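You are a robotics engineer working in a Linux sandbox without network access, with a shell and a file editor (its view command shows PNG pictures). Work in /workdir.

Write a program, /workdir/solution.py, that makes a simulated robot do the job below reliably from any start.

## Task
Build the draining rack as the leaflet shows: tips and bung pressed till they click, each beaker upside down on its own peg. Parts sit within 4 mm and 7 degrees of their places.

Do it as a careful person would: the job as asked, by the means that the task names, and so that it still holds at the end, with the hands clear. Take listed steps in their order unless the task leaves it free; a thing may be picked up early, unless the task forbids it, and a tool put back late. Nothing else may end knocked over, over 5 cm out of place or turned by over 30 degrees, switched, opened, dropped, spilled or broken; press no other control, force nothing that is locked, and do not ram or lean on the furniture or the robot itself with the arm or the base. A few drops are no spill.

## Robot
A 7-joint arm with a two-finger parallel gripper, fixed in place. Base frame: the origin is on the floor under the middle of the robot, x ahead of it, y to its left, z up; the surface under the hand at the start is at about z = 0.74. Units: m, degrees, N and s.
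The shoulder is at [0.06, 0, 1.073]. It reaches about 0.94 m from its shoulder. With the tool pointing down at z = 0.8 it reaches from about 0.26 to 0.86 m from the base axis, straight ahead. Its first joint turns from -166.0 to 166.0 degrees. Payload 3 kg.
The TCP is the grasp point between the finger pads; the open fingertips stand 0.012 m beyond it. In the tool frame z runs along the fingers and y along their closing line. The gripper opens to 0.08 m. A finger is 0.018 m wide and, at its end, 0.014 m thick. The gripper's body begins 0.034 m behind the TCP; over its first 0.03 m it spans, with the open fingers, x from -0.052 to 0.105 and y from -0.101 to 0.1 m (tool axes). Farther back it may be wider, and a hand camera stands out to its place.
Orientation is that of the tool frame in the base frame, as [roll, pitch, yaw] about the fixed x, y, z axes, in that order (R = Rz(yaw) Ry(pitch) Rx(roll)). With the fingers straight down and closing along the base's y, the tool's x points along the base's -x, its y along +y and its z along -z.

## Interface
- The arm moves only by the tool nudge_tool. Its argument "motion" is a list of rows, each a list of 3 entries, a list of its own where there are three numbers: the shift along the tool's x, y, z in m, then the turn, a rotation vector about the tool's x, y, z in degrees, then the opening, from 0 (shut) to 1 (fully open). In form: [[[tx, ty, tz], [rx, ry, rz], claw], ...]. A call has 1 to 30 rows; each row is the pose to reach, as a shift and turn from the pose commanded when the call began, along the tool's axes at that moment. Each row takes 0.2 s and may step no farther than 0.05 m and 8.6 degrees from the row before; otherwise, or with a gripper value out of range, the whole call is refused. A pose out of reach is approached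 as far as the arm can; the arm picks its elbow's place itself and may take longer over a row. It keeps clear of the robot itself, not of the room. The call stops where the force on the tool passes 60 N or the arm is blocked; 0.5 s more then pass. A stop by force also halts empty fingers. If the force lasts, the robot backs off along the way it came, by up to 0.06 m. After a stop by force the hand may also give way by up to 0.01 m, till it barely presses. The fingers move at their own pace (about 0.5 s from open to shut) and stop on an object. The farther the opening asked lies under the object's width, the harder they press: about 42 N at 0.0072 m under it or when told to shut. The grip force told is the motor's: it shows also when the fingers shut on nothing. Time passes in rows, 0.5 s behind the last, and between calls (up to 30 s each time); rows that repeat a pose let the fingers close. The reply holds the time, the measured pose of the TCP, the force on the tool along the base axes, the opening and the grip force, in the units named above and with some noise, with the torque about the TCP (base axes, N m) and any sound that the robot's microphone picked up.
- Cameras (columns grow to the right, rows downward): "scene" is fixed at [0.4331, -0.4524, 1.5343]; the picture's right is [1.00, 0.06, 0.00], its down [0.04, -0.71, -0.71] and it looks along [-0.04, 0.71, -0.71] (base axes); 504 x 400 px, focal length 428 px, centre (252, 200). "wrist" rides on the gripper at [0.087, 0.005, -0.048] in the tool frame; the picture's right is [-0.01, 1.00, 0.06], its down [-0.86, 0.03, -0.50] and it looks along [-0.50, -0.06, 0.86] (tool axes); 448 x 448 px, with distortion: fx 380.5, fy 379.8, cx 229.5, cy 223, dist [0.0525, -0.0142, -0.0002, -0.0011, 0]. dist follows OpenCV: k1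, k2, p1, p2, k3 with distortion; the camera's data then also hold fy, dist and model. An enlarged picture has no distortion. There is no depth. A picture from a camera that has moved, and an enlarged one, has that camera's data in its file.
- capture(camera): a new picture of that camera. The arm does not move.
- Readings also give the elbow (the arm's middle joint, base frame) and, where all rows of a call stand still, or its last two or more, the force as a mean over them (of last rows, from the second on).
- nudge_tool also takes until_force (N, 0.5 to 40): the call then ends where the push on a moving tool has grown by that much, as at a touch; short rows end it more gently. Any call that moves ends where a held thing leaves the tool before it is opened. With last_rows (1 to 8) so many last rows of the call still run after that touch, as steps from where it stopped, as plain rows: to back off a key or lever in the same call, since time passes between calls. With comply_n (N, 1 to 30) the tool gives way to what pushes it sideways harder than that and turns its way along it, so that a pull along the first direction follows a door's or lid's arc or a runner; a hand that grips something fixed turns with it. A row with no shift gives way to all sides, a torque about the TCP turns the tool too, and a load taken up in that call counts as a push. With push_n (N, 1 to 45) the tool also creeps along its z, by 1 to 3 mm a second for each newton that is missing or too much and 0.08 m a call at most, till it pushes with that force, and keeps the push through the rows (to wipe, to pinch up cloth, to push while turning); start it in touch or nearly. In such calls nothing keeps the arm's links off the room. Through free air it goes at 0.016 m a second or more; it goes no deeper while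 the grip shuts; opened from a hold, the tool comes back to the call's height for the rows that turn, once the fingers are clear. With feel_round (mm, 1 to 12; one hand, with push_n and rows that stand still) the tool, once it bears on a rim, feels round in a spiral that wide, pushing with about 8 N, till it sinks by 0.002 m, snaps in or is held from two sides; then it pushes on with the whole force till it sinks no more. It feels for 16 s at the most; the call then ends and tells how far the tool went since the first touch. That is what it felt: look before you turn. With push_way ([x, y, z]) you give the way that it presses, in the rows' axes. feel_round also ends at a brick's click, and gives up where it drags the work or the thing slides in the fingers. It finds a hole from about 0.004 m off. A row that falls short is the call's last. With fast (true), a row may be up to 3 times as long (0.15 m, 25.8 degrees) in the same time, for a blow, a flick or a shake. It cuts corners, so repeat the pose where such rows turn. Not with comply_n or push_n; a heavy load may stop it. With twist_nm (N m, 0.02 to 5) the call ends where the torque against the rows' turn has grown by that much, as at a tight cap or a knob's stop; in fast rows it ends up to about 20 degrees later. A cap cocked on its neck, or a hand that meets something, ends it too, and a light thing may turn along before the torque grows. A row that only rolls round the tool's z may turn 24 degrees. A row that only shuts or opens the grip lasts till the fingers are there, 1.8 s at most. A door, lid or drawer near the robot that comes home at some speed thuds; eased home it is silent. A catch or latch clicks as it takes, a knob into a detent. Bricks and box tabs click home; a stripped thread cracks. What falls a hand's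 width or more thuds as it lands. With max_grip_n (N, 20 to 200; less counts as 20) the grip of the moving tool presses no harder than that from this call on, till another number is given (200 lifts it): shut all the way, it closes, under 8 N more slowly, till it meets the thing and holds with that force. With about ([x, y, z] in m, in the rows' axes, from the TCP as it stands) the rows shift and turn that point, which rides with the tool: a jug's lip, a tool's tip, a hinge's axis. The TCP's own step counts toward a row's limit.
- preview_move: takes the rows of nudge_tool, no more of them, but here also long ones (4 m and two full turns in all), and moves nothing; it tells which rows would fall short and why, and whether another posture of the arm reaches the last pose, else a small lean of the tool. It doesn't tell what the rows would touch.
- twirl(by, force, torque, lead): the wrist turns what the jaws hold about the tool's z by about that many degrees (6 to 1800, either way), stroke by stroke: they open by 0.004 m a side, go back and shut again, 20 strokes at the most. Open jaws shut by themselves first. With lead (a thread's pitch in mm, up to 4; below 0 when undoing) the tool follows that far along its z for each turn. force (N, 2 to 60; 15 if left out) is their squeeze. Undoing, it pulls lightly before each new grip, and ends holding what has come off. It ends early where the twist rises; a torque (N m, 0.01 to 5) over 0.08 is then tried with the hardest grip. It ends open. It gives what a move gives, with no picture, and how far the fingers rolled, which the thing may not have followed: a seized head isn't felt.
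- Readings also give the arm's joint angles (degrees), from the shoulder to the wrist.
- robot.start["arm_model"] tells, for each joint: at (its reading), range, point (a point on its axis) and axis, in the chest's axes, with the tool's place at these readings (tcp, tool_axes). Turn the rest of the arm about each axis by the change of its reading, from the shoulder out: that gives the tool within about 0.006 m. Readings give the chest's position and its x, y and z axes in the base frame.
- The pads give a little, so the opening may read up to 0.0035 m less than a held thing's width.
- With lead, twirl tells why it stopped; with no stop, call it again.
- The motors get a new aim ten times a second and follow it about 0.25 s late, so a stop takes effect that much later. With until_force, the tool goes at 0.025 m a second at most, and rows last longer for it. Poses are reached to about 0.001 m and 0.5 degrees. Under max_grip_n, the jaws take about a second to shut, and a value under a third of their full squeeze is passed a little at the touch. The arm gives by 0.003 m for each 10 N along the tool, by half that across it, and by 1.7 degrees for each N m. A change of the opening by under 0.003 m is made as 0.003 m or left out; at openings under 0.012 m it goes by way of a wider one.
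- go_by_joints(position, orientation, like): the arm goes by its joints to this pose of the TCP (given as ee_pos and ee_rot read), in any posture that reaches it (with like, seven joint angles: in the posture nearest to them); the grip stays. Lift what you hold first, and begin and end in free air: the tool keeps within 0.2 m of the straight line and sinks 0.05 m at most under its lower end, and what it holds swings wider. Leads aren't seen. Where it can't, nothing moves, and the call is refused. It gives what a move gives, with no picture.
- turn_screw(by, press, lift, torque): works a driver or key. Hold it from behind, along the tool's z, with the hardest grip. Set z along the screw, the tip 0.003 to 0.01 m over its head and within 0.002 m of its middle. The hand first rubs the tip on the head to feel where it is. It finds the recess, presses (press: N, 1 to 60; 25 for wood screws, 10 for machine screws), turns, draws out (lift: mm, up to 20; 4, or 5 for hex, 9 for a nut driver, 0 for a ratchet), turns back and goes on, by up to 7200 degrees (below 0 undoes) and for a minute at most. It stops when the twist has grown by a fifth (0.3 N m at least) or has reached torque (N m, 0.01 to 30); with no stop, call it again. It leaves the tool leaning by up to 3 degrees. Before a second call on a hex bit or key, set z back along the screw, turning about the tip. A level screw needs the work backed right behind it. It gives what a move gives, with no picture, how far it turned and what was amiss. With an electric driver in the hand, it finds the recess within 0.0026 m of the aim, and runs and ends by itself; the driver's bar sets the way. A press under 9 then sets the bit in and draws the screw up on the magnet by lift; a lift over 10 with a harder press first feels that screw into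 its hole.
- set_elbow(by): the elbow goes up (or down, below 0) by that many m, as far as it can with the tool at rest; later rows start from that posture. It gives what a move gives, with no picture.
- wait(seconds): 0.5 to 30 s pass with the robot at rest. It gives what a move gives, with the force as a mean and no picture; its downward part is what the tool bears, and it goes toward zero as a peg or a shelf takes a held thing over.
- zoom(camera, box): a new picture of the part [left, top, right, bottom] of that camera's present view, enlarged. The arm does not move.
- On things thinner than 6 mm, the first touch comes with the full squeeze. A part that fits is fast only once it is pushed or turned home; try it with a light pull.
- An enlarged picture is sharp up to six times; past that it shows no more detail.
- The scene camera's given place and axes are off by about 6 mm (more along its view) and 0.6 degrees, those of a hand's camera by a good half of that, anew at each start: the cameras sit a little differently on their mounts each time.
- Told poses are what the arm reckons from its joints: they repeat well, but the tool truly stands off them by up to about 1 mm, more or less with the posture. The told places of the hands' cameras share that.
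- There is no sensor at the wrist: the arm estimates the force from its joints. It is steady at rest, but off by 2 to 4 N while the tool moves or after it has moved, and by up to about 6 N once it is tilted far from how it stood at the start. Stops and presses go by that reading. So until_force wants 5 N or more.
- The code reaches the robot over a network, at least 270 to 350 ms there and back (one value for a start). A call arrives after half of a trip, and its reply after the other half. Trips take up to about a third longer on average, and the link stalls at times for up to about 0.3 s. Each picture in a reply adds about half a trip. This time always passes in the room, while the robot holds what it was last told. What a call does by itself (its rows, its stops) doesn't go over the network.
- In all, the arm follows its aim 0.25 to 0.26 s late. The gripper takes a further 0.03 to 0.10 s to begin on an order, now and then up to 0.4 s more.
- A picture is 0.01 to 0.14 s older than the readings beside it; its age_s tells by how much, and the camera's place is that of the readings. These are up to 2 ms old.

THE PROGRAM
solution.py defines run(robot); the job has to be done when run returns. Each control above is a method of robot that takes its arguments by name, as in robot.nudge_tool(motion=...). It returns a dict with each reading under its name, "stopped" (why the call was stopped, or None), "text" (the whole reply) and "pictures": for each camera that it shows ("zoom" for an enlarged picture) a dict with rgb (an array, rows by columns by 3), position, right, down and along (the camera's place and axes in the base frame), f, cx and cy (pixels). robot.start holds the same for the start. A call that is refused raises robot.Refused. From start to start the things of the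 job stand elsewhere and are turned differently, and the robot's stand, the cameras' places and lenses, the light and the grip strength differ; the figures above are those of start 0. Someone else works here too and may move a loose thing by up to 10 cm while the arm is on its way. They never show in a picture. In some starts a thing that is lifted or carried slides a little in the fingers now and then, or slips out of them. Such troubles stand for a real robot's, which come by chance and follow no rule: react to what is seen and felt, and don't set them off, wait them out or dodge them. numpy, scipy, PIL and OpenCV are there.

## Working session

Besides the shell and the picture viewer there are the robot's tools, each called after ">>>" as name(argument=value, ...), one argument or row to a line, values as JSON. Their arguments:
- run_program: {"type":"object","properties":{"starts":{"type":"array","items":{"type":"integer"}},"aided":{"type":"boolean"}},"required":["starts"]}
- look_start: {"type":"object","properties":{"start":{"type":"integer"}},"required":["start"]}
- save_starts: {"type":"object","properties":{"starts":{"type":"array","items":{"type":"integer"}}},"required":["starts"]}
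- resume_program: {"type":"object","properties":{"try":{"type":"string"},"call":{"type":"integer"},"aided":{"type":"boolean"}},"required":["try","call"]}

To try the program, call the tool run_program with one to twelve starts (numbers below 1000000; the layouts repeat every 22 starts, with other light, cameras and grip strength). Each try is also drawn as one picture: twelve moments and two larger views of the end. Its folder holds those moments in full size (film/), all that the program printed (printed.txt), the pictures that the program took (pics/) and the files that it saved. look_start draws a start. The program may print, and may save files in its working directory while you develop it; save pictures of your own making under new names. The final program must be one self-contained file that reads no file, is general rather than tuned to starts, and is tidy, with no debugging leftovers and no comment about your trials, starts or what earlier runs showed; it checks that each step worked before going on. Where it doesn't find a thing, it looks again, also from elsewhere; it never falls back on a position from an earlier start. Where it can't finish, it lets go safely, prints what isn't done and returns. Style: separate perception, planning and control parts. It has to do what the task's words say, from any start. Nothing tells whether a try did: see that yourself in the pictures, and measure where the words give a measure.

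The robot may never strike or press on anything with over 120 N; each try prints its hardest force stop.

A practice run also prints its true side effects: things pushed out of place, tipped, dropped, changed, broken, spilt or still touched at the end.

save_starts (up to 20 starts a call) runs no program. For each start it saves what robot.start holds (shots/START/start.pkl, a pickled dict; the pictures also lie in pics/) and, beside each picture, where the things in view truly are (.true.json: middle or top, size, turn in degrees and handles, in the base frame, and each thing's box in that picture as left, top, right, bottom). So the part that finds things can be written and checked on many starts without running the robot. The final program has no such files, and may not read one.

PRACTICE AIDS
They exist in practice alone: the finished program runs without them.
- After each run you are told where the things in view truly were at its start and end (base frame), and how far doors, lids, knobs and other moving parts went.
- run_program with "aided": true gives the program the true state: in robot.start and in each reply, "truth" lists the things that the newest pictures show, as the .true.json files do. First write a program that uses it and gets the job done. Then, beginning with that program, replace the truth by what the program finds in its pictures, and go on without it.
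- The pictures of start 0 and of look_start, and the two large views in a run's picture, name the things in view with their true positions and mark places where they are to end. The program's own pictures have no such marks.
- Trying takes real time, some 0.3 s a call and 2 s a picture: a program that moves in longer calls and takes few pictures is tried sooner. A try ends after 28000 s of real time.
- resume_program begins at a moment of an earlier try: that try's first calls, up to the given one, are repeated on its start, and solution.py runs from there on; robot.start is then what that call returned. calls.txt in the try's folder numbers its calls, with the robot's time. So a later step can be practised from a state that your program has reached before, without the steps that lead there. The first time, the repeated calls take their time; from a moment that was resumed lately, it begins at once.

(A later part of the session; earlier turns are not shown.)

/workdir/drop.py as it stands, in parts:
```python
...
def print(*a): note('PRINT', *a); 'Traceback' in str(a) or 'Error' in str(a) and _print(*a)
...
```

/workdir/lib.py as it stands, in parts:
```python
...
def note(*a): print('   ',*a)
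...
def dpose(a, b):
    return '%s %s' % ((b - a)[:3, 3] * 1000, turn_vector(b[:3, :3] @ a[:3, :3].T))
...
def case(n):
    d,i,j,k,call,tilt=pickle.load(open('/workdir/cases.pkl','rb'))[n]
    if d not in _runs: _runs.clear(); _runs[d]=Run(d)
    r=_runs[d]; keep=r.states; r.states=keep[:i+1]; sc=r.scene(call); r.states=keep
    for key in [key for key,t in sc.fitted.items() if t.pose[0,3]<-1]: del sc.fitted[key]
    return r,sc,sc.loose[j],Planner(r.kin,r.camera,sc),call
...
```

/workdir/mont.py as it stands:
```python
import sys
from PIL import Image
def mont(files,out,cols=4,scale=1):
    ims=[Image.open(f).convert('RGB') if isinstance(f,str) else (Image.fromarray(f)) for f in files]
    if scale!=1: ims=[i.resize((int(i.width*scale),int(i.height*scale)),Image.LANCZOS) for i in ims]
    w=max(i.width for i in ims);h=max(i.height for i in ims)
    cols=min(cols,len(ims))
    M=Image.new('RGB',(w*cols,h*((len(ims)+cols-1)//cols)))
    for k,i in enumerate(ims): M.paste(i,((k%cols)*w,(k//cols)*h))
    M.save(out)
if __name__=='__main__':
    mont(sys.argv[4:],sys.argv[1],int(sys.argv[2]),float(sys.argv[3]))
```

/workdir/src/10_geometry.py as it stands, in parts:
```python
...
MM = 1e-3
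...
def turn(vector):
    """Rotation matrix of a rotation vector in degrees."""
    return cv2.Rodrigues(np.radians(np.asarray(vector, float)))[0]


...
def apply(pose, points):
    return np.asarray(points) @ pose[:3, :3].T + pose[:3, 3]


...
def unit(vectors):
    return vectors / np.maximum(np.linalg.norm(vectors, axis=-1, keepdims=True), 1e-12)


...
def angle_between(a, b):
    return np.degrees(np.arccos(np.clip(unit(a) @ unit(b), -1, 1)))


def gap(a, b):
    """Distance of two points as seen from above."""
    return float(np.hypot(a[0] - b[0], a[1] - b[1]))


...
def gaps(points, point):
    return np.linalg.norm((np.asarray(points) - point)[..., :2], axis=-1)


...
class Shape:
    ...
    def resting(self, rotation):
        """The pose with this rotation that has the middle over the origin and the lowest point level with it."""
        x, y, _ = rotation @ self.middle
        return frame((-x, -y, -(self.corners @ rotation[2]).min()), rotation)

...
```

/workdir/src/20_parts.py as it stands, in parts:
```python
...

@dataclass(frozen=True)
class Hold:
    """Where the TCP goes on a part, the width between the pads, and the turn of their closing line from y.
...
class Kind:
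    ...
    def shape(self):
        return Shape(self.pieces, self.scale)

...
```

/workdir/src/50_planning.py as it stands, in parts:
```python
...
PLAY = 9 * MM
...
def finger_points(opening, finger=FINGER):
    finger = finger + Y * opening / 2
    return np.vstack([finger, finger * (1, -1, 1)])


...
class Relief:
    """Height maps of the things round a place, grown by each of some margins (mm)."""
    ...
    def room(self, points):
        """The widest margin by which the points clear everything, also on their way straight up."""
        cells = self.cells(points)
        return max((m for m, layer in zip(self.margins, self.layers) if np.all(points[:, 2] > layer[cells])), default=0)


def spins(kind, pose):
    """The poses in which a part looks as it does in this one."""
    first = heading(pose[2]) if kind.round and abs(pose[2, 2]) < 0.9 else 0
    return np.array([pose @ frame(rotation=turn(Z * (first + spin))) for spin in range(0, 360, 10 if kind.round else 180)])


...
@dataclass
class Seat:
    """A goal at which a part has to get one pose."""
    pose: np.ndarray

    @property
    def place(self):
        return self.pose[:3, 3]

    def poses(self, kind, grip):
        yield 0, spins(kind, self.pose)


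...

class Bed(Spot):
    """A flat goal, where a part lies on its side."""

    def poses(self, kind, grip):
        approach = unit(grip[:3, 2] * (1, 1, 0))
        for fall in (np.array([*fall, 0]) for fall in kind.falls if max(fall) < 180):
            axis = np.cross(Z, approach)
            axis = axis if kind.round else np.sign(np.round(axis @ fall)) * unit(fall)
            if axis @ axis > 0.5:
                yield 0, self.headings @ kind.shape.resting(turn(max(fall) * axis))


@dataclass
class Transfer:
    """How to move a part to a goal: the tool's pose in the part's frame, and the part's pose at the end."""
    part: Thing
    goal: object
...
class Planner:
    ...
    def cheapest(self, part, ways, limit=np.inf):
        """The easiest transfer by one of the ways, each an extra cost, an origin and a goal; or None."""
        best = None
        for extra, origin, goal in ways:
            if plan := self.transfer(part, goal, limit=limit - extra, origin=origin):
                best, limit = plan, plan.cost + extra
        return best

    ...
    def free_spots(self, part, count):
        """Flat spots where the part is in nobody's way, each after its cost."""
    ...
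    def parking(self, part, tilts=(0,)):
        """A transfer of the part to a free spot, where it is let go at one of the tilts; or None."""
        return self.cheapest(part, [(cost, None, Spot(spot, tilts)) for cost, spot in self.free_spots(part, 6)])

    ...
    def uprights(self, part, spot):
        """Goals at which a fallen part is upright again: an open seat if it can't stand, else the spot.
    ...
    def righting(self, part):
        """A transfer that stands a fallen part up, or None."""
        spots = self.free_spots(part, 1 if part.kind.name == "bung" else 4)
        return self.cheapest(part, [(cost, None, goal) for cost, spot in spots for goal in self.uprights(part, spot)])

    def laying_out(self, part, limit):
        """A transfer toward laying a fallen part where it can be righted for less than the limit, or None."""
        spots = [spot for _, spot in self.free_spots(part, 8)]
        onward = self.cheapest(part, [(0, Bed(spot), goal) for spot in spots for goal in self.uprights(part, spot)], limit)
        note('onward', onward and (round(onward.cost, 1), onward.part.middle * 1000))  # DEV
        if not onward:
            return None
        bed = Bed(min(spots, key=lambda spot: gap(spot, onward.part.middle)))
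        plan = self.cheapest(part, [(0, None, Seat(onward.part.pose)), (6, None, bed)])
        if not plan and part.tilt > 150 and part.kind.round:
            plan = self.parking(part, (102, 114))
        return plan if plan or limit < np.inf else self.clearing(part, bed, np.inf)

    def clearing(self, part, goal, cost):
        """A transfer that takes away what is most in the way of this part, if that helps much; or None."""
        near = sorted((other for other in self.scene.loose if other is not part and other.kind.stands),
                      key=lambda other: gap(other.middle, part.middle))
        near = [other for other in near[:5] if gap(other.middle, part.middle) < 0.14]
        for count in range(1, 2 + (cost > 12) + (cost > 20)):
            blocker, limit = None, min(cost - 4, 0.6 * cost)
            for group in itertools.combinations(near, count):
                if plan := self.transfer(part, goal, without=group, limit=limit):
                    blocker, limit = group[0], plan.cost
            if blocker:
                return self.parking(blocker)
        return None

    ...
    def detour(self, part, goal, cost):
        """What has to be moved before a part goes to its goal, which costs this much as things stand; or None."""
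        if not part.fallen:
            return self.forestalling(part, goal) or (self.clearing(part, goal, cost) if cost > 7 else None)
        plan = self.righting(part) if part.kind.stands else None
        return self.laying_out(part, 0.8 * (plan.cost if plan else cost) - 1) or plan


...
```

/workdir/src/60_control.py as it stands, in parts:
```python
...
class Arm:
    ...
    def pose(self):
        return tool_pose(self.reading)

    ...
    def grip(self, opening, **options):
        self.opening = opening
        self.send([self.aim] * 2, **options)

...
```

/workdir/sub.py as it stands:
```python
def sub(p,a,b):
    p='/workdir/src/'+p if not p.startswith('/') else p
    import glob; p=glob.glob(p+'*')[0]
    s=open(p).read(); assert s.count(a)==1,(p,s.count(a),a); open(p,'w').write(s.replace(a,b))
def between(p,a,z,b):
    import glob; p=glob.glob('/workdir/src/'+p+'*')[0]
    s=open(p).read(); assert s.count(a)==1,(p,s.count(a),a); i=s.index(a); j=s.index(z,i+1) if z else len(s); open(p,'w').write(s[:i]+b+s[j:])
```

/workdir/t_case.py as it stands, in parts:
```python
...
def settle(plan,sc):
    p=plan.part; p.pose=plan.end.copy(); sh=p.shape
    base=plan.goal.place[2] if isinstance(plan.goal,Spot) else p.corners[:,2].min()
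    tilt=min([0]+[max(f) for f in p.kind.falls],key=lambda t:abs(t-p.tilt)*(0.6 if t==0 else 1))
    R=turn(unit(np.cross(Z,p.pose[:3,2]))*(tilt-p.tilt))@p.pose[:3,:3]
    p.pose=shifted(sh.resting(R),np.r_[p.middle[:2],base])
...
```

```bash
cd /workdir && cat src/70_job.py
```

```text
# ======================================================================================
# The job
# ======================================================================================

ROUGH_LEVEL = 0.74
ATTEMPTS = 7


class Job:
    def __init__(self, robot):
        self.camera = Camera(robot.start)
        self.arm = Arm(robot, self.camera)
        self.kinematics = self.arm.kinematics
        self.scene = self.planner = self.held = self.plan = self.grip_view = None
        self.lost = []

    # Moving

    def travel(self, goal):
        """Goes to the goal over everything in the way."""
        body = body_points(max(self.arm.opening, self.arm.width), self.held)
        by_joints = not self.held and abs(self.arm.reading["joint angles"][2]) > 10 and self.planner.is_free(goal)
        legs = self.planner.route(self.arm.aim, goal, body, 55 if by_joints else 20)
        if legs is None:
            raise Setback("there is no free way for the arm")
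        if by_joints and legs:
            if difference(self.arm.aim, legs[0][0])[0] > MM:
                self.arm.move(legs[0][0])
            for leg in legs:
                self.arm.swing(leg)
            if difference(self.arm.aim, goal)[0] > MM:
                self.arm.move(goal)
        else:
            self.arm.move(*itertools.chain(*legs), goal)

    # Looking

    def sweep(self, bearings, radius, distance, tilt):
        """Yields views from high above, along an arc round the shoulder."""
        for bearing in bearings:
            target = (self.kinematics.shoulder + radius * toward(bearing)) * (1, 1, 0) + Z * ROUGH_LEVEL
            joints = self.kinematics.solve(looking_at(self.camera, target, bearing, tilt, distance))
            if joints is not None:
                self.arm.swing(self.kinematics.path(self.arm.reading["joint angles"], joints))
                yield self.arm.look()

    def overlook(self, bearing):
        return [*self.sweep(bearing + np.arange(-60, 61, 20), 0.48, 0.44, 10),
                *self.sweep(bearing + np.arange(48, -49, -16), 0.76, 0.48, 25)]

    def look_round(self, place, sides=(-75, 0, 75), nearest=0.36):
        """Views of a place from several sides."""
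        views, bearing = [], heading(place - self.scene.shoulder)
        target = np.r_[place[:2], self.scene.level + 0.03]
        for yaw in sides:
            poses = (looking_at(self.camera, target, bearing + share * yaw, tilt, distance) for share, distance, tilt
                     in itertools.product((1, 0.6), np.arange(nearest, 0.55, 0.05), (26, 18, 34)))
            pose = next((pose for pose in poses if self.planner.is_free(pose, self.held)), None)
            if pose is not None:
                self.travel(pose)
                views.append(self.arm.look())
        return views

    def look_from_side(self, part, unlike):
        side = self.planner.viewpoint(part, unlike)
        if side is None:
            return []
        self.travel(side)
        return [self.arm.look()]

    def survey(self):
        """Finds the rack, calibrates the camera on it, and finds the leaflet and all parts."""
        self.arm.opening = FULL_OPENING
        self.arm.move(shifted(self.arm.aim, Z * max(ROUGH_LEVEL + 0.38 - self.arm.aim[2, 3], 0)))
        search = itertools.chain(self.sweep((25, 50, 0, -25, 75), 0.54, 0.48, 12),
                                 self.sweep(range(100, -81, -20), 0.45, 0.45, 5),
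                                 self.sweep(range(-75, 101, 15), 0.68, 0.48, 20))
        sighting = next(filter(None, (spot_rack(view, ROUGH_LEVEL) for view in search)), None)
        if not sighting:
            raise Setback("the rack's base is nowhere to be seen")
        bearing = heading(sighting[0][:3, 3] - self.kinematics.shoulder)
        views = []
        for offset in 0, 8, -8:
            views += self.overlook(bearing + offset)
            self.camera.learn_cast(views)
            if self.take_bearings(views, []):
                break
        else:
            raise Setback("the rack's base or the leaflet can't be made out")
        close = []
        for yaw, tilt, distance in (-85, 35, 0.3), (0, 42, 0.32), (0, 0, 0.28), (85, 35, 0.3), (170, 25, 0.3):
            pose = looking_at(self.camera, self.scene.rack.middle, bearing + yaw, tilt, distance)
            if self.planner.is_free(pose):
                self.travel(pose)
                close.append(self.arm.look())
        self.take_bearings(views, close)
        for anyhow in False, True:
            self.search(views + close, anyhow)
        self.scene.remember(views)

    def take_bearings(self, views, close):
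        """Sets up the scene if the views show the rack and the leaflet; tells whether they do."""
        found = calibrate(self.camera, views + close, ROUGH_LEVEL)
        if found:
            scene = Scene(*found, self.kinematics.shoulder)
            scene.find_leaflet(views)
            if scene.leaflet:
                self.scene, self.planner = scene, Planner(self.kinematics, self.camera, scene)
        return self.scene is not None

    def search(self, views, anyhow):
        """Finds the missing parts all over the table; a find counts once it has been seen from other sides, too."""
        scene, checked = self.scene, []
        known, spots = scene.loose, scene.spots(scene.rack.middle, 0.75 if anyhow else 0.65)
        for _ in range(4):
            scene.loose = list(known)
            scene.find_parts(views, spots, anyhow)
            places = hubs([part.middle for part in scene.loose[len(known):]], checked, 0.18)
            if not places:
                break
            views = views + [view for place in places for view in self.look_round(place, (-75, 75))]
            checked += places

    def search_everywhere(self):
        scene = self.scene
        bearing = heading(scene.rack.middle - scene.shoulder)
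        self.travel(looking_at(self.camera, scene.rack.middle, bearing, 10, 0.48))
        self.arm.grip(FULL_OPENING)
        views = self.overlook(bearing)
        scene.find_rack(views)
        scene.drop_absent(views)
        self.search(views, anyhow=True)

    def search_near(self, place):
        """Looks round a place for whatever parts are missing."""
        scene, views = self.scene, self.look_round(place, (-120, -40, 40, 120), 0.3)
        scene.track_rack(views)
        reach = max([0.15] + [gap(part.middle, place) + 0.05 for part in scene.drop_absent(views)])
        scene.find_parts(views, scene.spots(place, reach), anyhow=True)

    def lose(self, part):
        """Has a loose part looked for anew."""
        self.scene.loose.remove(part)
        self.lost.append(part)

    def find_lost(self):
        """Looks for what has gone astray: near where it was last, and then everywhere."""
        places, self.lost = hubs([part.middle for part in self.lost], [], 0.05), []
        for place in places:
            if self.scene.missing():
                self.search_near(place)
        if places and self.scene.missing():
            self.search_everywhere()

    def find_rack(self):
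        if not self.scene.find_rack([view.without(self.held) for view in self.look_round(self.scene.rack.middle)]):
            raise Setback("the rack's base can't be made out")

    def check_still_there(self, part, views):
        there = self.scene.update(part, views)
        absent = self.scene.drop_absent(views[-1:])
        if not there and part in self.scene.loose:
            self.scene.loose.remove(part)
            absent.append(part)
        self.scene.phantoms += [part] * (not there)
        if absent:
            self.lost += absent
            raise Setback(f"the {absent[0].kind.name} is no longer where it was")

    def inspect(self, part):
        views = [self.arm.look(), *self.look_from_side(part, self.arm.aim)]
        if gap(part.middle, self.scene.rack.middle) < 0.18:
            self.scene.track_rack(views)
        self.check_still_there(part, views)

    # Handling

    def take(self, plan):
        """Has a close look at the part, grips it and lifts it."""
        arm, part = self.arm, plan.part

        def above():
            tool = part.pose @ plan.grip
            return shifted(tool, Z * (part.corners[:, 2].max() + 0.045 - tool[2, 3]))

        views = self.look_from_side(part, above())
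        if part.fallen:
            views += self.look_from_side(part, arm.aim)
        arm.opening = plan.width + PLAY
        self.travel(above())
        views.append(arm.look())
        self.check_still_there(part, views)
        plan = self.planner.transfer(part, plan.goal, like=arm.aim)
        if not plan:
            raise Setback(f"there is no room to grip the {part.kind.name}")
        arm.opening, tool = plan.width + PLAY, part.pose @ plan.grip
        if difference(arm.aim, above())[1] > 3 or difference(arm.aim, above())[0] > 5 * MM:
            self.travel(above())
        arm.move(above(), shifted(above(), -Z * 0.025), speed=0.08)
        if not arm.follow([tool], speed=0.025, until_force=8):
            self.scene.add_bumps(apply(arm.pose, finger_points(arm.opening, FINGERTIP)))
            self.lose(part)
            raise Setback(f"the fingers met something on their way to the {part.kind.name}")
        self.grip_view = arm.look()
        self.check_still_there(part, views + [self.grip_view])
        self.grasp(plan)
        arm.move(shifted(arm.aim, Z * 0.03), speed=0.06)
        self.check_hold()

    def grasp(self, plan):
        """Shuts the fingers, and sees by their opening that they have the part and nothing else."""
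        arm, part = self.arm, plan.part
        arm.grip(0, max_grip_n=part.kind.squeeze)
        if not -4.5 * MM < arm.width - plan.width < (2.5 if part.fallen else 1.2) * MM:
            self.lose(part)
            if arm.width > plan.width:
                self.scene.add_bumps(apply(arm.pose, finger_points(arm.width, FINGERTIP)))
            if arm.width < 1 * MM and part.fallen:
                self.scene.phantoms.append(part)
            arm.grip(max(arm.width, plan.width) + PLAY)
            raise Setback(f"the fingers didn't get hold of the {part.kind.name}")
        held = inverse(arm.pose) @ part.pose
        held = turned(held, np.degrees(np.cross(held[:3, :3] @ plan.grip[:3, 1], Y)), 0 * Z)
        self.scene.loose.remove(part)
        self.held, self.plan = replace(part, pose=shifted(held, -Y * (held @ plan.grip)[1, 3])), plan

    def holds(self):
        return self.arm.width > max(self.plan.width - 5.5 * MM, 0.4 * MM)

    def check_hold(self):
        """Sees how the part sits in the hand now, and returns the view past it."""
        view = self.arm.look()
        if not self.holds():
            raise Setback(f"the {self.held.kind.name} has slipped out of the fingers")
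        self.held = track_held(self.held, view, self.plan.part, self.grip_view)
        return view.without(self.held)

    def bring_over_seat(self, number):
        """Holds the part just over its seat, by sight; returns the tool's pose for when it is home."""
        arm, scene, kind = self.arm, self.scene, self.held.kind
        clearance = Z * (kind.depth * kind.mm + 0.015)
        spin, slant, just_found, lean = None, None, False, np.zeros(3)
        for _ in range(6):
            if slant is None or angle_between(slant, self.held.pose[:3, 2]) > 3:
                end = self.planner.reorient(self.held, scene.seat(kind, number), self.plan.width)
                if end is None:
                    raise Setback(f"the {kind.name} can't be fitted as it sits in the hand")
                spin, slant = inverse(scene.seat(kind, number)) @ end, self.held.pose[:3, 2]
            self.travel(shifted(scene.seat(kind, number, lean) @ spin @ inverse(self.held.pose), clearance))
            view = self.check_hold()
            if not (scene.track_rack([view]) or just_found):
                self.find_rack()
                slant, just_found = None, True
                continue
            if kind.name == "tip":
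                lean = scene.peg_lean(number, view)
            home = scene.seat(kind, number, lean) @ spin @ inverse(self.held.pose)
            distance, angle = difference(shifted(home, clearance), arm.aim)
            if distance < 4 * MM and angle < 3:
                return home
        raise Setback(f"the {kind.name} can't be lined up with its seat")

    def press_home(self, short):
        """Presses the held part down what it is short of its seat; tells whether it clicked.

        The bung must not slip between the pads once it is down, as the fingers are just over the rack then.
        """
        arm, kind = self.arm, self.held.kind
        force = LIGHT_PRESS if not kind.pressed else FIRM_PRESS if self.plan.part.fallen else HARD_PRESS
        if kind.name == "bung":
            return arm.press(force, short + MM, short - 1.5 * MM, min(0.7 * arm.reading["finger_force"], FIRM_PRESS))
        return arm.press(force, short + 4 * MM, np.inf if kind.clicks else short - 0.5 * MM)

    def insert(self, number):
        """Lowers the held part into its seat and presses it home; tells whether it clicked."""
        arm, kind = self.arm, self.held.kind
        depth = kind.depth * kind.mm
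        for _ in range(4):
            home = self.bring_over_seat(number)
            rim = home[2, 3] + depth - 2.5 * MM
            arm.move(shifted(home, Z * (depth + 11 * MM)), speed=0.06)
            arm.follow([shifted(home, -Z * 7 * MM)], speed=0.025, until_force=7)
            note('touch', dpose(home, arm.pose))  # DEV
            if self.holds() and arm.pose[2, 3] > rim and not kind.clicks:
                arm.feel_for_hole()
                note('felt', dpose(home, arm.pose))  # DEV
            short, clicked = arm.pose[2, 3] - home[2, 3], arm.clicked
            if self.holds() and (kind.clicks or arm.pose[2, 3] < rim) and (kind.pressed or short > 2 * MM):
                clicked = self.press_home(short)
                note('pressed', dpose(home, arm.pose), clicked)  # DEV
            if clicked or arm.pose[2, 3] < rim:
                return clicked
            arm.move(shifted(arm.pose, Z * 0.015), speed=0.04)
            self.check_hold()
        raise Setback(f"the {kind.name} doesn't go into its seat")

    def press_from_above(self, part):
        """Presses on a part in its seat with the shut fingers; tells whether it clicked."""
        arm, tool = self.arm, self.planner.fingertips_on(part)
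        arm.grip(0)
        self.travel(shifted(tool, Z * 0.015))
        arm.follow([shifted(tool, -Z * 0.016)], speed=0.025, until_force=7)
        clicked = arm.press(HARD_PRESS, part.kind.depth * part.kind.mm)
        part.pose = shifted(part.pose, Z * (arm.pose - tool)[2, 3])
        arm.move(shifted(arm.aim, Z * 0.04), speed=0.08)
        arm.grip(0.03)
        return clicked

    def let_go(self):
        """Opens the fingers and lifts the hand clear; returns the part where it was left."""
        arm, part = self.arm, self.held.moved(self.arm.pose)
        arm.grip(self.plan.width + PLAY)
        self.held = None
        self.scene.loose.append(part)
        arm.move(shifted(arm.aim, Z * max(part.corners[:, 2].max() + 0.05 - arm.aim[2, 3], 0.03)), speed=0.08)
        return part

    def set_down(self, pose, anyhow=False):
        """Puts the held part on the table, or back in its holder, and sees how it has come to rest."""
        arm = self.arm
        for _ in range(3):
            self.travel(shifted(pose @ inverse(self.held.pose), Z * 0.03))
            self.check_hold()
            tool = pose @ inverse(self.held.pose)
            if difference(shifted(tool, Z * 0.03), arm.aim)[0] < 2 * MM:
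                break
        if arm.follow([shifted(tool, Z * rise) for rise in (0.025, -0.02)], speed=0.025, until_force=6):
            raise Setback(f"the {self.held.kind.name} didn't touch down")
        note('down', dpose(tool, arm.pose))  # DEV
        if (arm.pose - tool)[2, 3] > 7 * MM:
            if not anyhow:
                self.scene.add_bumps(self.held.moved(tool).middle * (1, 1, 0) + Z * (self.scene.level + 12 * MM))
                raise Setback(f"something is in the way where the {self.held.kind.name} was to stand")
            if not (self.held.kind.stands or self.plan.part.fallen):
                arm.feel_for_hole()
        part = self.let_go()
        if self.plan.part.fallen or part.tilt > 15:
            self.lose(part)
            self.find_lost()
        else:
            self.inspect(part)

    def free_hand(self):
        """Lifts the hand off whatever it is at, and puts back what it still holds."""
        arm = self.arm
        if self.held and not self.holds():
            self.lost.append(self.held.moved(arm.pose))
            self.held = None
            arm.grip(self.plan.width + PLAY)
        arm.move(shifted(arm.aim, Z * 0.04), speed=0.06)
        if self.held:
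            self.check_hold()
            self.set_down(self.planner.way_back(self.held, self.plan), anyhow=True)

    # The steps

    def choose(self, pairs):
        """Of parts with seat numbers the easiest, with the plan for it, which is None if there is no room."""
        best = (*pairs[0], None)
        for part, number in pairs:
            limit = best[2].cost - 0.3 if best[2] else np.inf
            if plan := self.planner.transfer(part, Seat(self.scene.seat(part.kind, number)), limit=limit):
                best = part, number, plan
        return best

    def next_move(self, kind, detours):
        """The next transfer for a kind of part, those astray first; with the seat's number unless it is a detour."""
        scene = self.scene
        if kind in scene.missing():
            self.search_everywhere()
        if kind in scene.missing():
            raise Setback(f"a {kind.name} is nowhere to be seen")
        for astray in True, False:
            if pairs := [pair for pair in scene.pairs(kind) if scene.astray(pair[0]) == astray]:
                part, number, plan = self.choose(pairs)
                goal, cost = Seat(scene.seat(kind, number)), plan.cost if plan else np.inf
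                if detour := detours and self.planner.detour(part, goal, cost):
                    return detour, None
                if plan:
                    return plan, number
        self.lose(part)
        raise Setback(f"there is no room to grip the {kind.name}")

    def fetch(self, kind):
        """Makes room, stands up what has fallen and takes the next part; returns the number of its seat."""
        for moves in itertools.count():
            plan, number = self.next_move(kind, detours=moves < 5)
            self.take(plan)
            if number is not None:
                return number
            self.set_down(self.plan.end)

    def fit_next(self, kind):
        """Fits one more part of a kind, and sees that it sits."""
        scene, clicked = self.scene, False
        part, number = scene.entered(kind)
        if not part:
            number = self.fetch(kind)
            clicked = self.insert(number)
            part = self.let_go()
        self.inspect(part)
        if kind.pressed and scene.entered(kind)[0] is part and (kind.clicks > clicked or not scene.sits(part, number)):
            note('TOP PRESS', np.array(scene.misfit(part, number)) * (1000, 1000, 1), clicked)  # DEV
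            clicked |= self.press_from_above(part)
            self.inspect(part)
        note('SEATED', kind.name, number, scene.sits(part, number), 'q %.2f' % part.quality, np.array(scene.misfit(part, number)) * (1000, 1000, 1), 'tilt %.1f' % part.tilt)  # DEV
        if not (clicked or scene.sits(part, number)):
            raise Setback(f"the {kind.name} doesn't sit right")
        scene.accept(part, number)

    def persist(self, kind):
        """Fits one more part of a kind, recovering from setbacks."""
        for attempt in range(ATTEMPTS):
            try:
                if attempt:
                    self.free_hand()
                self.find_lost()
                return self.fit_next(kind)
            except Setback as setback:
                print(f"Setback at the {kind.name}: {setback}")
        raise Setback(f"the {kind.name} can't be fitted")

    def build(self):
        """Takes the leaflet's steps in their order, looks the rack over, and makes good what has come off."""
        self.survey()
        scene = self.scene
        for again in range(3):
            if again:
                scene.review(self.look_round(scene.rack.middle))
            if not self.undone():
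                break
            for kind in scene.kinds.values():
                while scene.open_seats(kind):
                    self.persist(kind)

    def withdraw(self):
        """Leaves the work with an empty hand; what can't be put back is let go where it touches down."""
        try:
            self.free_hand()
        except Setback:
            if self.held:
                self.arm.follow([shifted(self.arm.aim, Z * (self.scene.level - self.arm.aim[2, 3]))],
                                speed=0.025, until_force=6)
                self.arm.grip(self.plan.width + PLAY)
        self.arm.follow([shifted(self.arm.aim, Z * max(ROUGH_LEVEL + 0.3 - self.arm.aim[2, 3], 0))], speed=0.08)

    def undone(self):
        if not self.scene:
            return [kind.name for kind in PARTS]
        return [f"{kind.name} {number + 1} of {len(kind.seats)}"
                for kind in self.scene.kinds.values() for number in self.scene.open_seats(kind)]


def run(robot):
    job = Job(robot)
    try:
        job.build()
    except (Setback, robot.Refused) as reason:
        print(f"Stopping: {reason}")
        job.withdraw()
    print("Not done: " + ", ".join(job.undone()) if job.undone() else "The rack is built.")
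```

```bash
cd /workdir && cat t_case.py && cat lib.py && cat t_near.py && cat ev.py
```

```text
from lib import *
import lib
log=[]; lib.note=lambda *a: log.append('~%s'%(a[1][0] if a[1] else '-')) if a[0]=='onward' else None
def settle(plan,sc):
    p=plan.part; p.pose=plan.end.copy(); sh=p.shape
    base=plan.goal.place[2] if isinstance(plan.goal,Spot) else p.corners[:,2].min()
    tilt=min([0]+[max(f) for f in p.kind.falls],key=lambda t:abs(t-p.tilt)*(0.6 if t==0 else 1))
    R=turn(unit(np.cross(Z,p.pose[:3,2]))*(tilt-p.tilt))@p.pose[:3,:3]
    p.pose=shifted(sh.resting(R),np.r_[p.middle[:2],base])
def chain(sc,p,pl):
    job=Job.__new__(Job); job.scene,job.planner=sc,pl
    for step in range(6):
        pairs=[(q,n) for q,n in sc.pairs(p.kind) if q is p] or [(p,sc.open_seats(p.kind)[0])]
        part,number,plan=job.choose(pairs)
        det=pl.detour(p,Seat(sc.seat(p.kind,number)),plan.cost if plan else np.inf)
        sl=lambda pl_:'%.0f/%.0f'%tuple(angle_between((q@pl_.grip)[:3,2],-Z) for q in (pl_.part.pose,pl_.end))
        if det:
            log.append('%s>%s%s c%.0f s%s'%('' if det.part is p else det.part.kind.name,type(det.goal).__name__.replace('Seat','Lay'),np.int32(det.end[:2,3]*100),det.cost,sl(det))); settle(det,sc)
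        else:
            log.append('SEAT c%.0f s%s'%(plan.cost,sl(plan)) if plan else 'NOROOM'); return
if __name__=='__main__':
  for n in map(int,sys.argv[1:]):
    r,sc,p,pl,call=case(n); t=time.time(); tilt=p.tilt; log.clear(); chain(sc,p,pl)
    print(n,p.kind.name,'t%.0f'%tilt,*log,'%.0fs'%(time.time()-t),flush=True)
import glob,pickle,time,sys,json,os
os.environ.setdefault('OPENBLAS_NUM_THREADS','1')
for _f in sorted(glob.glob('/workdir/src/[1-8]*.py')): exec(compile(open(_f).read(),_f,'exec'))
from mont import mont
def note(*a): print('   ',*a)
np.set_printoptions(precision=2,suppress=True,linewidth=170)
def draw(view,things,k=2,others=()):
    im=cv2.resize(view.rgb,None,fx=k,fy=k,interpolation=cv2.INTER_CUBIC)
    for t in things:
        _,px,_,_=outline(t.shape,view,inverse(view.pose)@t.pose,[o for o in others if o is not t])
        for u,v in (px+.5)*k-.5: cv2.circle(im,(int(round(u)),int(round(v))),1 if k>1.5 else 0,(255,0,0),-1)
    return im
from PIL import Image
class Run:
    def __init__(s,d):
        s.d=d if os.path.isdir(d) else '/workdir/runs/'+d
        D=pickle.load(open(s.d+'/dev.pkl','rb')); s.calls=D['calls']; s.states=D['states']; s.start=D['start']; s.D=D
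        s.camera=Camera(s.start)
        if s.states:
            st=s.states[0]; s.camera.error=st['error']; s.camera.cast=st['cast']; s.camera.told=st['told']
        files=sorted((f for f in glob.glob(s.d+'/pics/*.png') if not os.path.basename(f).startswith('000')),key=lambda f:int(os.path.basename(f).split('_')[0]))
        s.shots=[i+1 for i,c in enumerate(s.calls) if c[0] in('capture','zoom')]
        if len(files)!=len(s.shots): print('pics',len(files),'shots',len(s.shots))
        s.files=dict(zip(s.shots,files)); s.kin=Kinematics(s.start)
    def reading(s,n):
        while n>0 and 'ee_pos' not in s.calls[n-1][2]: n-=1
        return s.calls[n-1][2] if n else s.start
    def view(s,n):
        j=json.load(open(s.files[n][:-3]+'json')); j['rgb']=np.array(Image.open(s.files[n]).convert('RGB'))
        if 'f' not in j: j['f']=j['fx']
        v=View(j,s.camera,s.reading(n)['grip_width']); v.n=n; return v
    def scene(s,n,views=False):
        st=([t for t in s.states if t['n']<=n] or s.states[:1])[-1]
        sc=Scene(Thing(Shape(RACK,st['scale'],2.5),st['rack']),st['scale'],s.kin.shoulder)
        sc.leaflet=Thing(Shape(LEAFLET,spacing=3),st['leaflet']); sc.table=st.get('table'); sc.hues=st['hues']
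        mk=lambda l:[Thing(sc.kinds[k].shape,p,sc.kinds[k],hue=h) for k,p,h in l]
        sc.first_parts=mk(st.get('first',s.states[0]['loose'])); sc.bumps=st.get('bumps')
        if views: sc.first_views=[s.view(m) for m in st['first_views']]
        sc.loose=[Thing(sc.kinds[k].shape,p,sc.kinds[k],hue=h) for k,p,h in st['loose']]
        sc.fitted={k:Thing(sc.kinds[k[0]].shape,p,sc.kinds[k[0]],hue=h) for k,(p,h) in st['fitted'].items()}
        return sc
def save(path,ims,cols):
    h=max(i.shape[0] for i in ims); w=max(i.shape[1] for i in ims); rows=-(-len(ims)//cols)
    M=np.zeros((rows*h,cols*w,3),np.uint8)
    for k,i in enumerate(ims): M[k//cols*h:k//cols*h+i.shape[0],k%cols*w:k%cols*w+i.shape[1]]=i
    Image.fromarray(M).save(path)
def label(im,t):
    im=np.ascontiguousarray(im); cv2.putText(im,str(t),(4,16),0,0.55,(255,255,0),2); return im
def dpose(a, b):
    return '%s %s' % ((b - a)[:3, 3] * 1000, turn_vector(b[:3, :3] @ a[:3, :3].T))
_runs={}
def case(n):
    d,i,j,k,call,tilt=pickle.load(open('/workdir/cases.pkl','rb'))[n]
    if d not in _runs: _runs.clear(); _runs[d]=Run(d)
    r=_runs[d]; keep=r.states; r.states=keep[:i+1]; sc=r.scene(call); r.states=keep
    for key in [key for key,t in sc.fitted.items() if t.pose[0,3]<-1]: del sc.fitted[key]
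    return r,sc,sc.loose[j],Planner(r.kin,r.camera,sc),call
def plan_view(sc,part=None,tools=(),k=420,extra=()):
    im=np.full((int(1.25*k),int(1.75*k),3),255,np.uint8)
    P=lambda p:np.int32(np.c_[(1.0-np.asarray(p).reshape(-1,3)[:,1])*k,(1.1-np.asarray(p).reshape(-1,3)[:,0])*k])
    for q in P(sc.table): cv2.circle(im,tuple(map(int,q)),2,(215,240,215),-1)
    for rr in (.4,.6,.8): cv2.circle(im,tuple(map(int,P(sc.shoulder)[0])),int(rr*k),(200,200,200),1)
    for q in P(sc.bumps): cv2.circle(im,tuple(map(int,q)),0,(150,100,0),-1)
    for t in [*sc.things(),*extra]: cv2.polylines(im,[cv2.convexHull(P(t.corners))],True,(255,0,0) if t is part or t in extra else (0,0,0),2 if t is part else 1)
    for t in tools:
        for q in P(apply(t,HAND)): cv2.circle(im,tuple(map(int,q)),0,(0,0,255),-1)
    return im
from lib import *
# t_near.py run:call ... replays the first near search after that call
ims=[]
for a in sys.argv[1:]:
    d,n=a.split(':'); n=int(n); r=Run(d if '_' in d else '023_start'+d)
    l=next(l for l in open(r.d+'/dev.txt') if 'SEARCH_NEAR' in l and int(l.split()[0])>=n); n=int(l.split()[0])
    place=np.array([float(x) for x in l[l.index('[')+1:l.index(']')].split()])/1000
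    keep=r.states; r.states=keep[:next(i for i,s in enumerate(keep) if s['n']==n)+1]; sc=r.scene(n,True)
    end=next(int(l.split()[0]) for l in open(r.d+'/dev.txt') if ' missing' in l and int(l.split()[0])>n)
    views=[r.view(m) for m in r.shots if n<m<=end]
    import lib; lib.note=lambda *a:None
    sc.track_rack(views); t=time.time(); k=len(sc.loose); miss=[k.name for k in sc.missing()]
    sc.find_parts(views,sc.spots(place,0.15),True)
    print(a,miss,len(views),'%.0fs'%(time.time()-t),'FOUND',*['%s %s t%.0f s%.2f'%(p.kind.name,np.int32(p.middle*1000),p.tilt,sc.score(p,views)) for p in sc.loose[k:]],'| best',*['%s t%.0f s%.2f%s'%(np.int32(p.middle*1000),p.tilt,s,'X'*bool(sc.has_no_room(p) and not sc.loose[k:])) for p,s in sorted(sc.found,key=lambda a:-a[1])[:3]])
    for v in views:
        p=(sc.loose[k:] or [max(sc.found,key=lambda a:a[1])[0]])[0]; x,y=np.clip(v.project(p.middle).astype(int)-80,0,288)*2
        ims.append(label(draw(v,[p],2)[y:y+320,x:x+320],a))
    ims+=[0*ims[0]]*(-len(ims)%4)
save('/tmp/s.png',ims,4)
import sys,re,glob
# ev.py kind runs... : compact event trail after each forced drop
def emit(out):
    t=' '.join(out).strip().replace(' left! ',' ',1)
    t=re.sub(r' T\w*@\d+\(Seat \d>0 c\d\) SEATEDT@\d+',' .',t); t=re.sub(r' T[a-z]+@\d+\(Seat[^)]*\)$','',t)
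    t=re.sub(r'(noroom!)( F\([^)]*\)| noroom!)+',r'\1+',t); print(t)
kinds=sys.argv[1].split(','); only=None
for d in sys.argv[2:]:
    L=open(d+'/dev.txt').read().split('\n'); out=None
    for l in L:
        w=l.split()
        if len(w)<2: continue
        if w[1]=='DROP':
            if out: emit(out)
            out=None
            if w[2] in kinds: kind=w[2]; out=['\n*',d.split('start')[1],'@'+w[0],kind,'h'+l.split('height ')[1].strip()+':']
            continue
        if not out: continue
        num=lambda s:','.join('%.0f'%float(x) for x in re.search(r'\[([^]]*)\]',s).group(1).split())
        e=None
        if w[1]=='found': e='F%s(%s s%s t%s)'%('' if w[2]==kind else w[2],num(l),re.search(r'>0([\d.]+)',l).group(1),re.search(r'tilt (\d+)',l).group(1))
        elif w[1]=='TAKE': e='T%s@%s(%s %s c%s)'%('' if w[2]==kind else w[2],w[0],'Seat' if 'Seat' in l else 'Spot',re.search(r'tilt (\S+)',l).group(1),re.search(r'cost (\d+)',l).group(1))
        elif w[1]=='SEARCH_EVERYWHERE': e='EVERY'
        elif w[1]=='PRINT':
            e=next((v for k,v in {'nowhere':'nowhere','no room':'noroom','no longer':'gone','met something':'met','get hold':'nohold','left the tool':'left','slipped':'slipped',"as it sits":'badhold','lined up':'lineup',"go into":'nogo',"sit right":'nosit','touch down':'notouch','in the way':'inway','free way':'noway','stopped':'STOP'}.items() if k in l),l[-40:])+'!'
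        elif w[1]=='SEATED': e='SEATED%s@%s'%(w[4][0],w[0])
        elif w[1]=='FAILED': e='FAILED'
        if e and not (e==out[-1] or (len(out)>6 and e[0]!='T' and e[:10]==out[-2][:10] and 'noroom!' in (e,out[-1]))): out.append(e)
        if w[1]=='FAILED' or (w[1]=='TAKE' and 'Seat' in l and w[2]!=kind): emit(out); out=None
    if out: emit(out)
```

```bash
cd /workdir && cp -r src src_pre24 && cat > /tmp/e1.py <<'EOF'
from sub import *
between('50','@dataclass\nclass Seat:','@dataclass\nclass Spot','''class Seat:
    """A goal at which a part has to get one pose; the place is where it rests, by default on its foot."""

    def __init__(self, pose, place=None):
        self.pose, self.place = pose, pose[:3, 3] if place is None else place

    def poses(self, kind, grip):
        yield 0, spins(kind, self.pose)


''')
sub('50','''        if part.fallen:
            cost += 15 * np.maximum(0.13 - room, 0)
''','''        if part.fallen:
            cost += 15 * np.maximum(0.13 - room, 0)
            cost[np.isfinite(cost) & (gaps(spots, part.middle) < 10 * MM)] = 0
''')
sub('50','''        plan = self.cheapest(part, [(0, None, Seat(onward.part.pose)), (6, None, bed)])
''','''        elsewhere = gap(bed.place, part.middle) > 0.04 or part.tilt > 150
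        plan = self.cheapest(part, [(0, None, Seat(onward.part.pose, bed.place))] + [(6, None, bed)] * bool(elsewhere))
''')
EOF
python3 /tmp/e1.py && (timeout 560 python3 t_case.py 34 46 4 16 7 21 > /tmp/a.txt 2>&1 & timeout 560 python3 t_case.py 29 40 45 26 31 48 50 > /tmp/b.txt 2>&1; wait; cat /tmp/a.txt /tmp/b.txt)
```

```text
34 beaker t93 ~5.7 >Lay[ 76 -19] c5 s11/3 ~5.7 >Lay[62 -3] c4 s1/2 ~5.7 >Lay[62 -3] c4 s2/2 ~5.7 >Lay[62 -3] c4 s2/2 ~5.7 >Lay[62 -3] c4 s1/1 ~5.7 >Lay[62 -3] c4 s1/1 86s
46 grate t138 ~8.8 >Bed[-4 72] c2 s2/2 ~8.8 >Bed[ 0 75] c2 s2/2 ~8.8 NOROOM 55s
4 hoop t88 ~12.6 >Lay[86  4] c13 s7/3 ~- SEAT c15 s16/72 53s
16 hoop t89 ~12.9 >Lay[ 47 -64] c13 s15/3 ~- SEAT c15 s16/72 49s
7 peg t92 ~9.7 >Lay[60  4] c6 s0/0 ~- SEAT c12 s40/52 18s
21 peg t87 ~9.4 insert>Spot[ 59 -43] c0 s0/0 ~- SEAT c10 s43/44 86s
29 bung t180 ~7.3 >Spot[38 54] c13 s48/18 ~- >Spot[22 54] c10 s34/53 SEAT c3 s10/10 286s
```

```bash
cd /workdir && cat > /tmp/d.py <<'EOF'
from t_case import *
r,sc,p,pl,call=case(34)
for i in range(2):
    d=pl.detour(p,None,np.inf); settle(d,sc)
rp=pl.righting(p); print('righting',rp and (rp.cost,rp.width,rp.goal.place,rp.grip[:3,3]))
spots=[s for _,s in pl.free_spots(p,8)]
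on=pl.cheapest(p,[(0,Bed(s),g) for s in spots for g in pl.uprights(p,s)])
print(on.cost,on.width,on.goal.place,on.grip[:3,3],dpose(p.pose,on.part.pose),angle_between(p.pose[:3,2],on.part.pose[:3,2]))
tool=on.part.pose@on.grip
print(Relief([on.part],0,on.part.middle).room(apply(tool,finger_points(on.width+PLAY))))
print(angle_between(tool[:3,2],-Z),angle_between(on.end[:3,2],Z))
EOF
python3 /tmp/d.py
```

```text
righting (np.float64(10.41497740671252), np.float64(0.04748848306337186), array([ 0.65, -0.01,  0.74]), array([-0.01,  0.  ,  0.05]))
5.664056057047179 0.04748848306337186 [ 0.65 -0.01  0.74] [0.   0.   0.05] [ 0. -0.  0.] [-15.96 -15.96   1.38] 0.0
3
41.49999999999999 15.999999999999995
```

```bash
cd /workdir && cat > /tmp/e2.py <<'EOF'
from sub import *
between('50','class Bed(Spot):','@dataclass\nclass Transfer','''class Bed(Spot):
    """A flat goal, where a fallen part lies on the same side as it does now."""

    def __init__(self, place, part):
        super().__init__(place)
        self.fall = max((np.array([*fall, 0]) for fall in part.kind.falls if max(fall) < 180),
                        key=lambda fall: np.abs(turn(fall)[2]) @ np.abs(part.pose[2, :3]))

    def poses(self, kind, grip):
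        axis = np.cross(Z, unit(grip[:3, 2] * (1, 1, 0)))
        axis = axis if kind.round else np.sign(np.round(axis @ self.fall)) * unit(self.fall)
        if axis @ axis > 0.5:
            yield 0, self.headings @ kind.shape.resting(turn(max(self.fall) * axis))


''')
between('50','    def laying_out(','    def clearing(','''    def laying_out(self, part, limit):
        """A transfer toward laying a fallen part where it can be righted for less than the limit, or None."""
        beds = [Bed(spot, part) for _, spot in self.free_spots(part, 8)]
        ways = [(0.2 * rank, bed, goal) for rank, bed in enumerate(beds) for goal in self.uprights(part, bed.place)]
        onward = self.cheapest(part, ways, limit)
        note('onward', onward and (round(onward.cost, 1), onward.part.middle * 1000))  # DEV
        if not onward:
            return None
        bed = min(beds, key=lambda bed: gap(bed.place, onward.part.middle))
        ways = [(0, None, Seat(onward.part.pose, bed.place))]
        if gap(bed.place, part.middle) > 0.04 or part.tilt > 150:
            ways.append((6, None, bed))
        elif angle_between(onward.part.pose[:3, 2], part.pose[:3, 2]) < 10:
            return None
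        plan = self.cheapest(part, ways)
        if not plan and part.tilt > 150 and part.kind.round:
            plan = self.parking(part, (102, 114))
        return plan if plan or limit < np.inf else self.clearing(part, bed, np.inf)

''')
sub('50','0.8 * (plan.cost if plan else cost) - 1)','0.8 * (plan.cost if plan else cost) - 3)')
EOF
python3 /tmp/e2.py && (timeout 1500 python3 t_case.py 34 46 45 26 31 48 50 > /tmp/a.txt 2>&1 & timeout 1500 python3 t_case.py 40 14 > /tmp/b.txt 2>&1 & sleep 420; cat /tmp/a.txt /tmp/b.txt)
```

```text
34 beaker t93 ~5.7 >Lay[ 76 -19] c5 s11/3 ~- >Spot[ 76 -17] c10 s49/33 SEAT c0 s0/0 21s
46 grate t138 ~11.4 >Lay[ 83 -10] c3 s2/2 ~- >Spot[ 80 -11] c14 s50/36 SEAT c0 s0/0 19s
45 beaker t180 ~5.8 >Spot[ 61 -34] c15 s32/34 ~5.8 >Lay[ 61 -35] c4 s1/2 ~- >Spot[ 63 -33] c10 s49/33 SEAT c0 s0/0 152s
26 peg t90 ~9.7 >Lay[ 77 -25] c6 s2/0 ~- SEAT c12 s40/52 40s
31 hoop t89 ~13.3 >Bed[ 74 -19] c7 s3/4 ~13.3 >Lay[ 81 -14] c9 s3/3 ~- SEAT c16 s20/68 21s
48 hoop t101 ~10.5 >Lay[-6 77] c9 s7/8 ~- SEAT c13 s16/72 41s
50 peg t94 ~8.8 NOROOM 10s
40 bung t91 ~7.5 >Lay[37 36] c11 s40/0 ~- >Spot[46 53] c10 s14/73 SEAT c1 s0/0 164s
14 bung t89 ~7.3 >Lay[ 44 -63] c4 s1/2 ~- >Spot[61 38] c10 s14/73 SEAT c1 s0/0 140s
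```

```bash
cd /workdir && grep -h "SEATED bung" runs/020*/dev.txt runs/023*/dev.txt | awk '{printf "%s:%s ", $5,$7} END {print ""}'; grep -h "SEATED tip" runs/020*/dev.txt runs/023*/dev.txt | awk '{print $7}' | sort -n | head -12 | tr '\n' ' '; echo; grep -H -A14 "TOP PRESS" runs/020*/dev.txt runs/023*/dev.txt | grep -E "TOP PRESS|SEATED|snap" | cut -c1-150 | head -50
```

```text
True:0.80 True:0.75 True:0.80 True:0.80 True:0.74 True:0.76 True:0.80 True:0.79 True:0.82 True:0.73 True:0.71 True:0.77 True:0.81 True:0.85 False:0.38 False:0.48 False:0.33 False:0.40 True:0.43 True:0.74 True:0.73 True:0.64 True:0.80 True:0.67 
0.60 0.71 0.71 0.71 0.71 0.72 0.72 0.74 0.76 0.76 0.76 0.76 
runs/020_start44/dev.txt: 97 TOP PRESS [0.6 1.  0.5] False
runs/020_start44/dev.txt-102   > nudge 3  t259 [518.  204.5 792.6] F [-6.3 -1.8 24.9] w0.0 g16 j3 -4 heard: snap
runs/020_start44/dev.txt-109 SEATED bung 0 True q 0.75 [ 0.  -0.4  0.2] tilt 0.2
runs/020_start45/dev.txt:108 TOP PRESS [0.3 3.9 1.2] False
runs/020_start45/dev.txt-114   > nudge 3  t271 [526.7 318.6 789.7] F [-1.6  0.2 -0.1] w0.0 g0 j3 -10 heard: snap stopped in row 3: the force on the to
runs/020_start45/dev.txt-121 SEATED bung 0 True q 0.80 [ 0.2 -0.2  0.5] tilt 0.5
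runs/020_start51/dev.txt: 95 TOP PRESS [0.4 0.5 0.5] False
runs/020_start51/dev.txt-100   > nudge 3  t242 [418.4  46.2 800.8] F [-6.6  0.  29.5] w0.0 g26 j3 3 heard: snap
runs/020_start51/dev.txt-106 SEATED bung 0 True q 0.76 [ 0.1 -0.9  0.3] tilt 0.3
runs/020_start52/dev.txt: 96 TOP PRESS [0.4 0.6 0.4] False
runs/020_start52/dev.txt-103   > nudge 3  t242 [522.1 129.8 782.3] F [-10.   -4.8  48.6] w0.0 g29 j3 3 heard: snap
runs/020_start52/dev.txt-109 SEATED bung 0 True q 0.80 [ 0.1 -0.6  0.3] tilt 0.3
runs/020_start55/dev.txt: 96 TOP PRESS [0.1 3.3 0.9] False
runs/020_start55/dev.txt-103   > nudge 3  t250 [437.7 549.9 788.5] F [-0.6 -1.6 27.7] w0.0 g31 j3 -8 heard: snap
runs/020_start55/dev.txt-109 SEATED bung 0 True q 0.82 [ 0.  -0.9  0.7] tilt 0.7
runs/023_start0/dev.txt: 95 TOP PRESS [0.1 0.7 0.5] False
runs/023_start0/dev.txt-102   > nudge 3  t252 [519.7 207.4 792.7] F [-4.9 -2.4 43. ] w0.0 g30 j3 -3 heard: snap
runs/023_start10/dev.txt:178 TOP PRESS [0.3 0.7 0.4] False
runs/023_start10/dev.txt-184   > nudge 3  t424 [444.7 339.5 802.9] F [-7.5 -8.2 36.2] w0.0 g49 j3 6 heard: snap
runs/023_start10/dev.txt-190 SEATED bung 0 True q 0.81 [ 0.2 -0.5  0.7] tilt 0.6
runs/023_start2/dev.txt:497 TOP PRESS [0.3 8.8 0.3] False
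runs/023_start2/dev.txt:647 TOP PRESS [0.1 2.1 0.4] True
runs/023_start3/dev.txt:157 TOP PRESS [0.5 1.6 2.8] False
runs/023_start3/dev.txt:200 TOP PRESS [0.1 2.  3.1] False
runs/023_start3/dev.txt:218 TOP PRESS [1.4 2.  3.9] False
runs/023_start3/dev.txt:237 TOP PRESS [0.6 1.9 5.9] False
runs/023_start5/dev.txt:179 TOP PRESS [2.2 5.2 2.1] False
runs/023_start5/dev.txt:607 TOP PRESS [0.6 8.5 4.9] False
runs/023_start5/dev.txt-615   > nudge 3  t1428 [560.8 395.2 868.8] F [ 0.4 -2.3  6.2] w0.2 g1 j3 -11 heard: snap stopped in row 3: the force on the to
runs/023_start6/dev.txt:654 TOP PRESS [0.1 8.8 0.3] False
runs/023_start6/dev.txt-660   > nudge 3  t1487 [579.  289.9 867.2] F [-1.9  1.4  1.8] w0.0 g0 j3 6 heard: snap stopped in row 2: the force on the tool
runs/023_start6/dev.txt-666 SEATED tip 0 True q 0.79 [ 0.1 -0.   0.6] tilt 0.3
runs/023_start7/dev.txt:370 TOP PRESS [ 0.1 10.   0.2] False
runs/023_start9/dev.txt: 98 TOP PRESS [0.4 0.5 0.5] False
runs/023_start9/dev.txt-104   > nudge 3  t252 [503.3 218.  792.1] F [-8.1 -4.5 37.8] w0.0 g21 j3 -6 heard: snap
runs/023_start9/dev.txt-111 SEATED bung 0 True q 0.67 [ 0.4 -0.2  0.8] tilt 0.8
```

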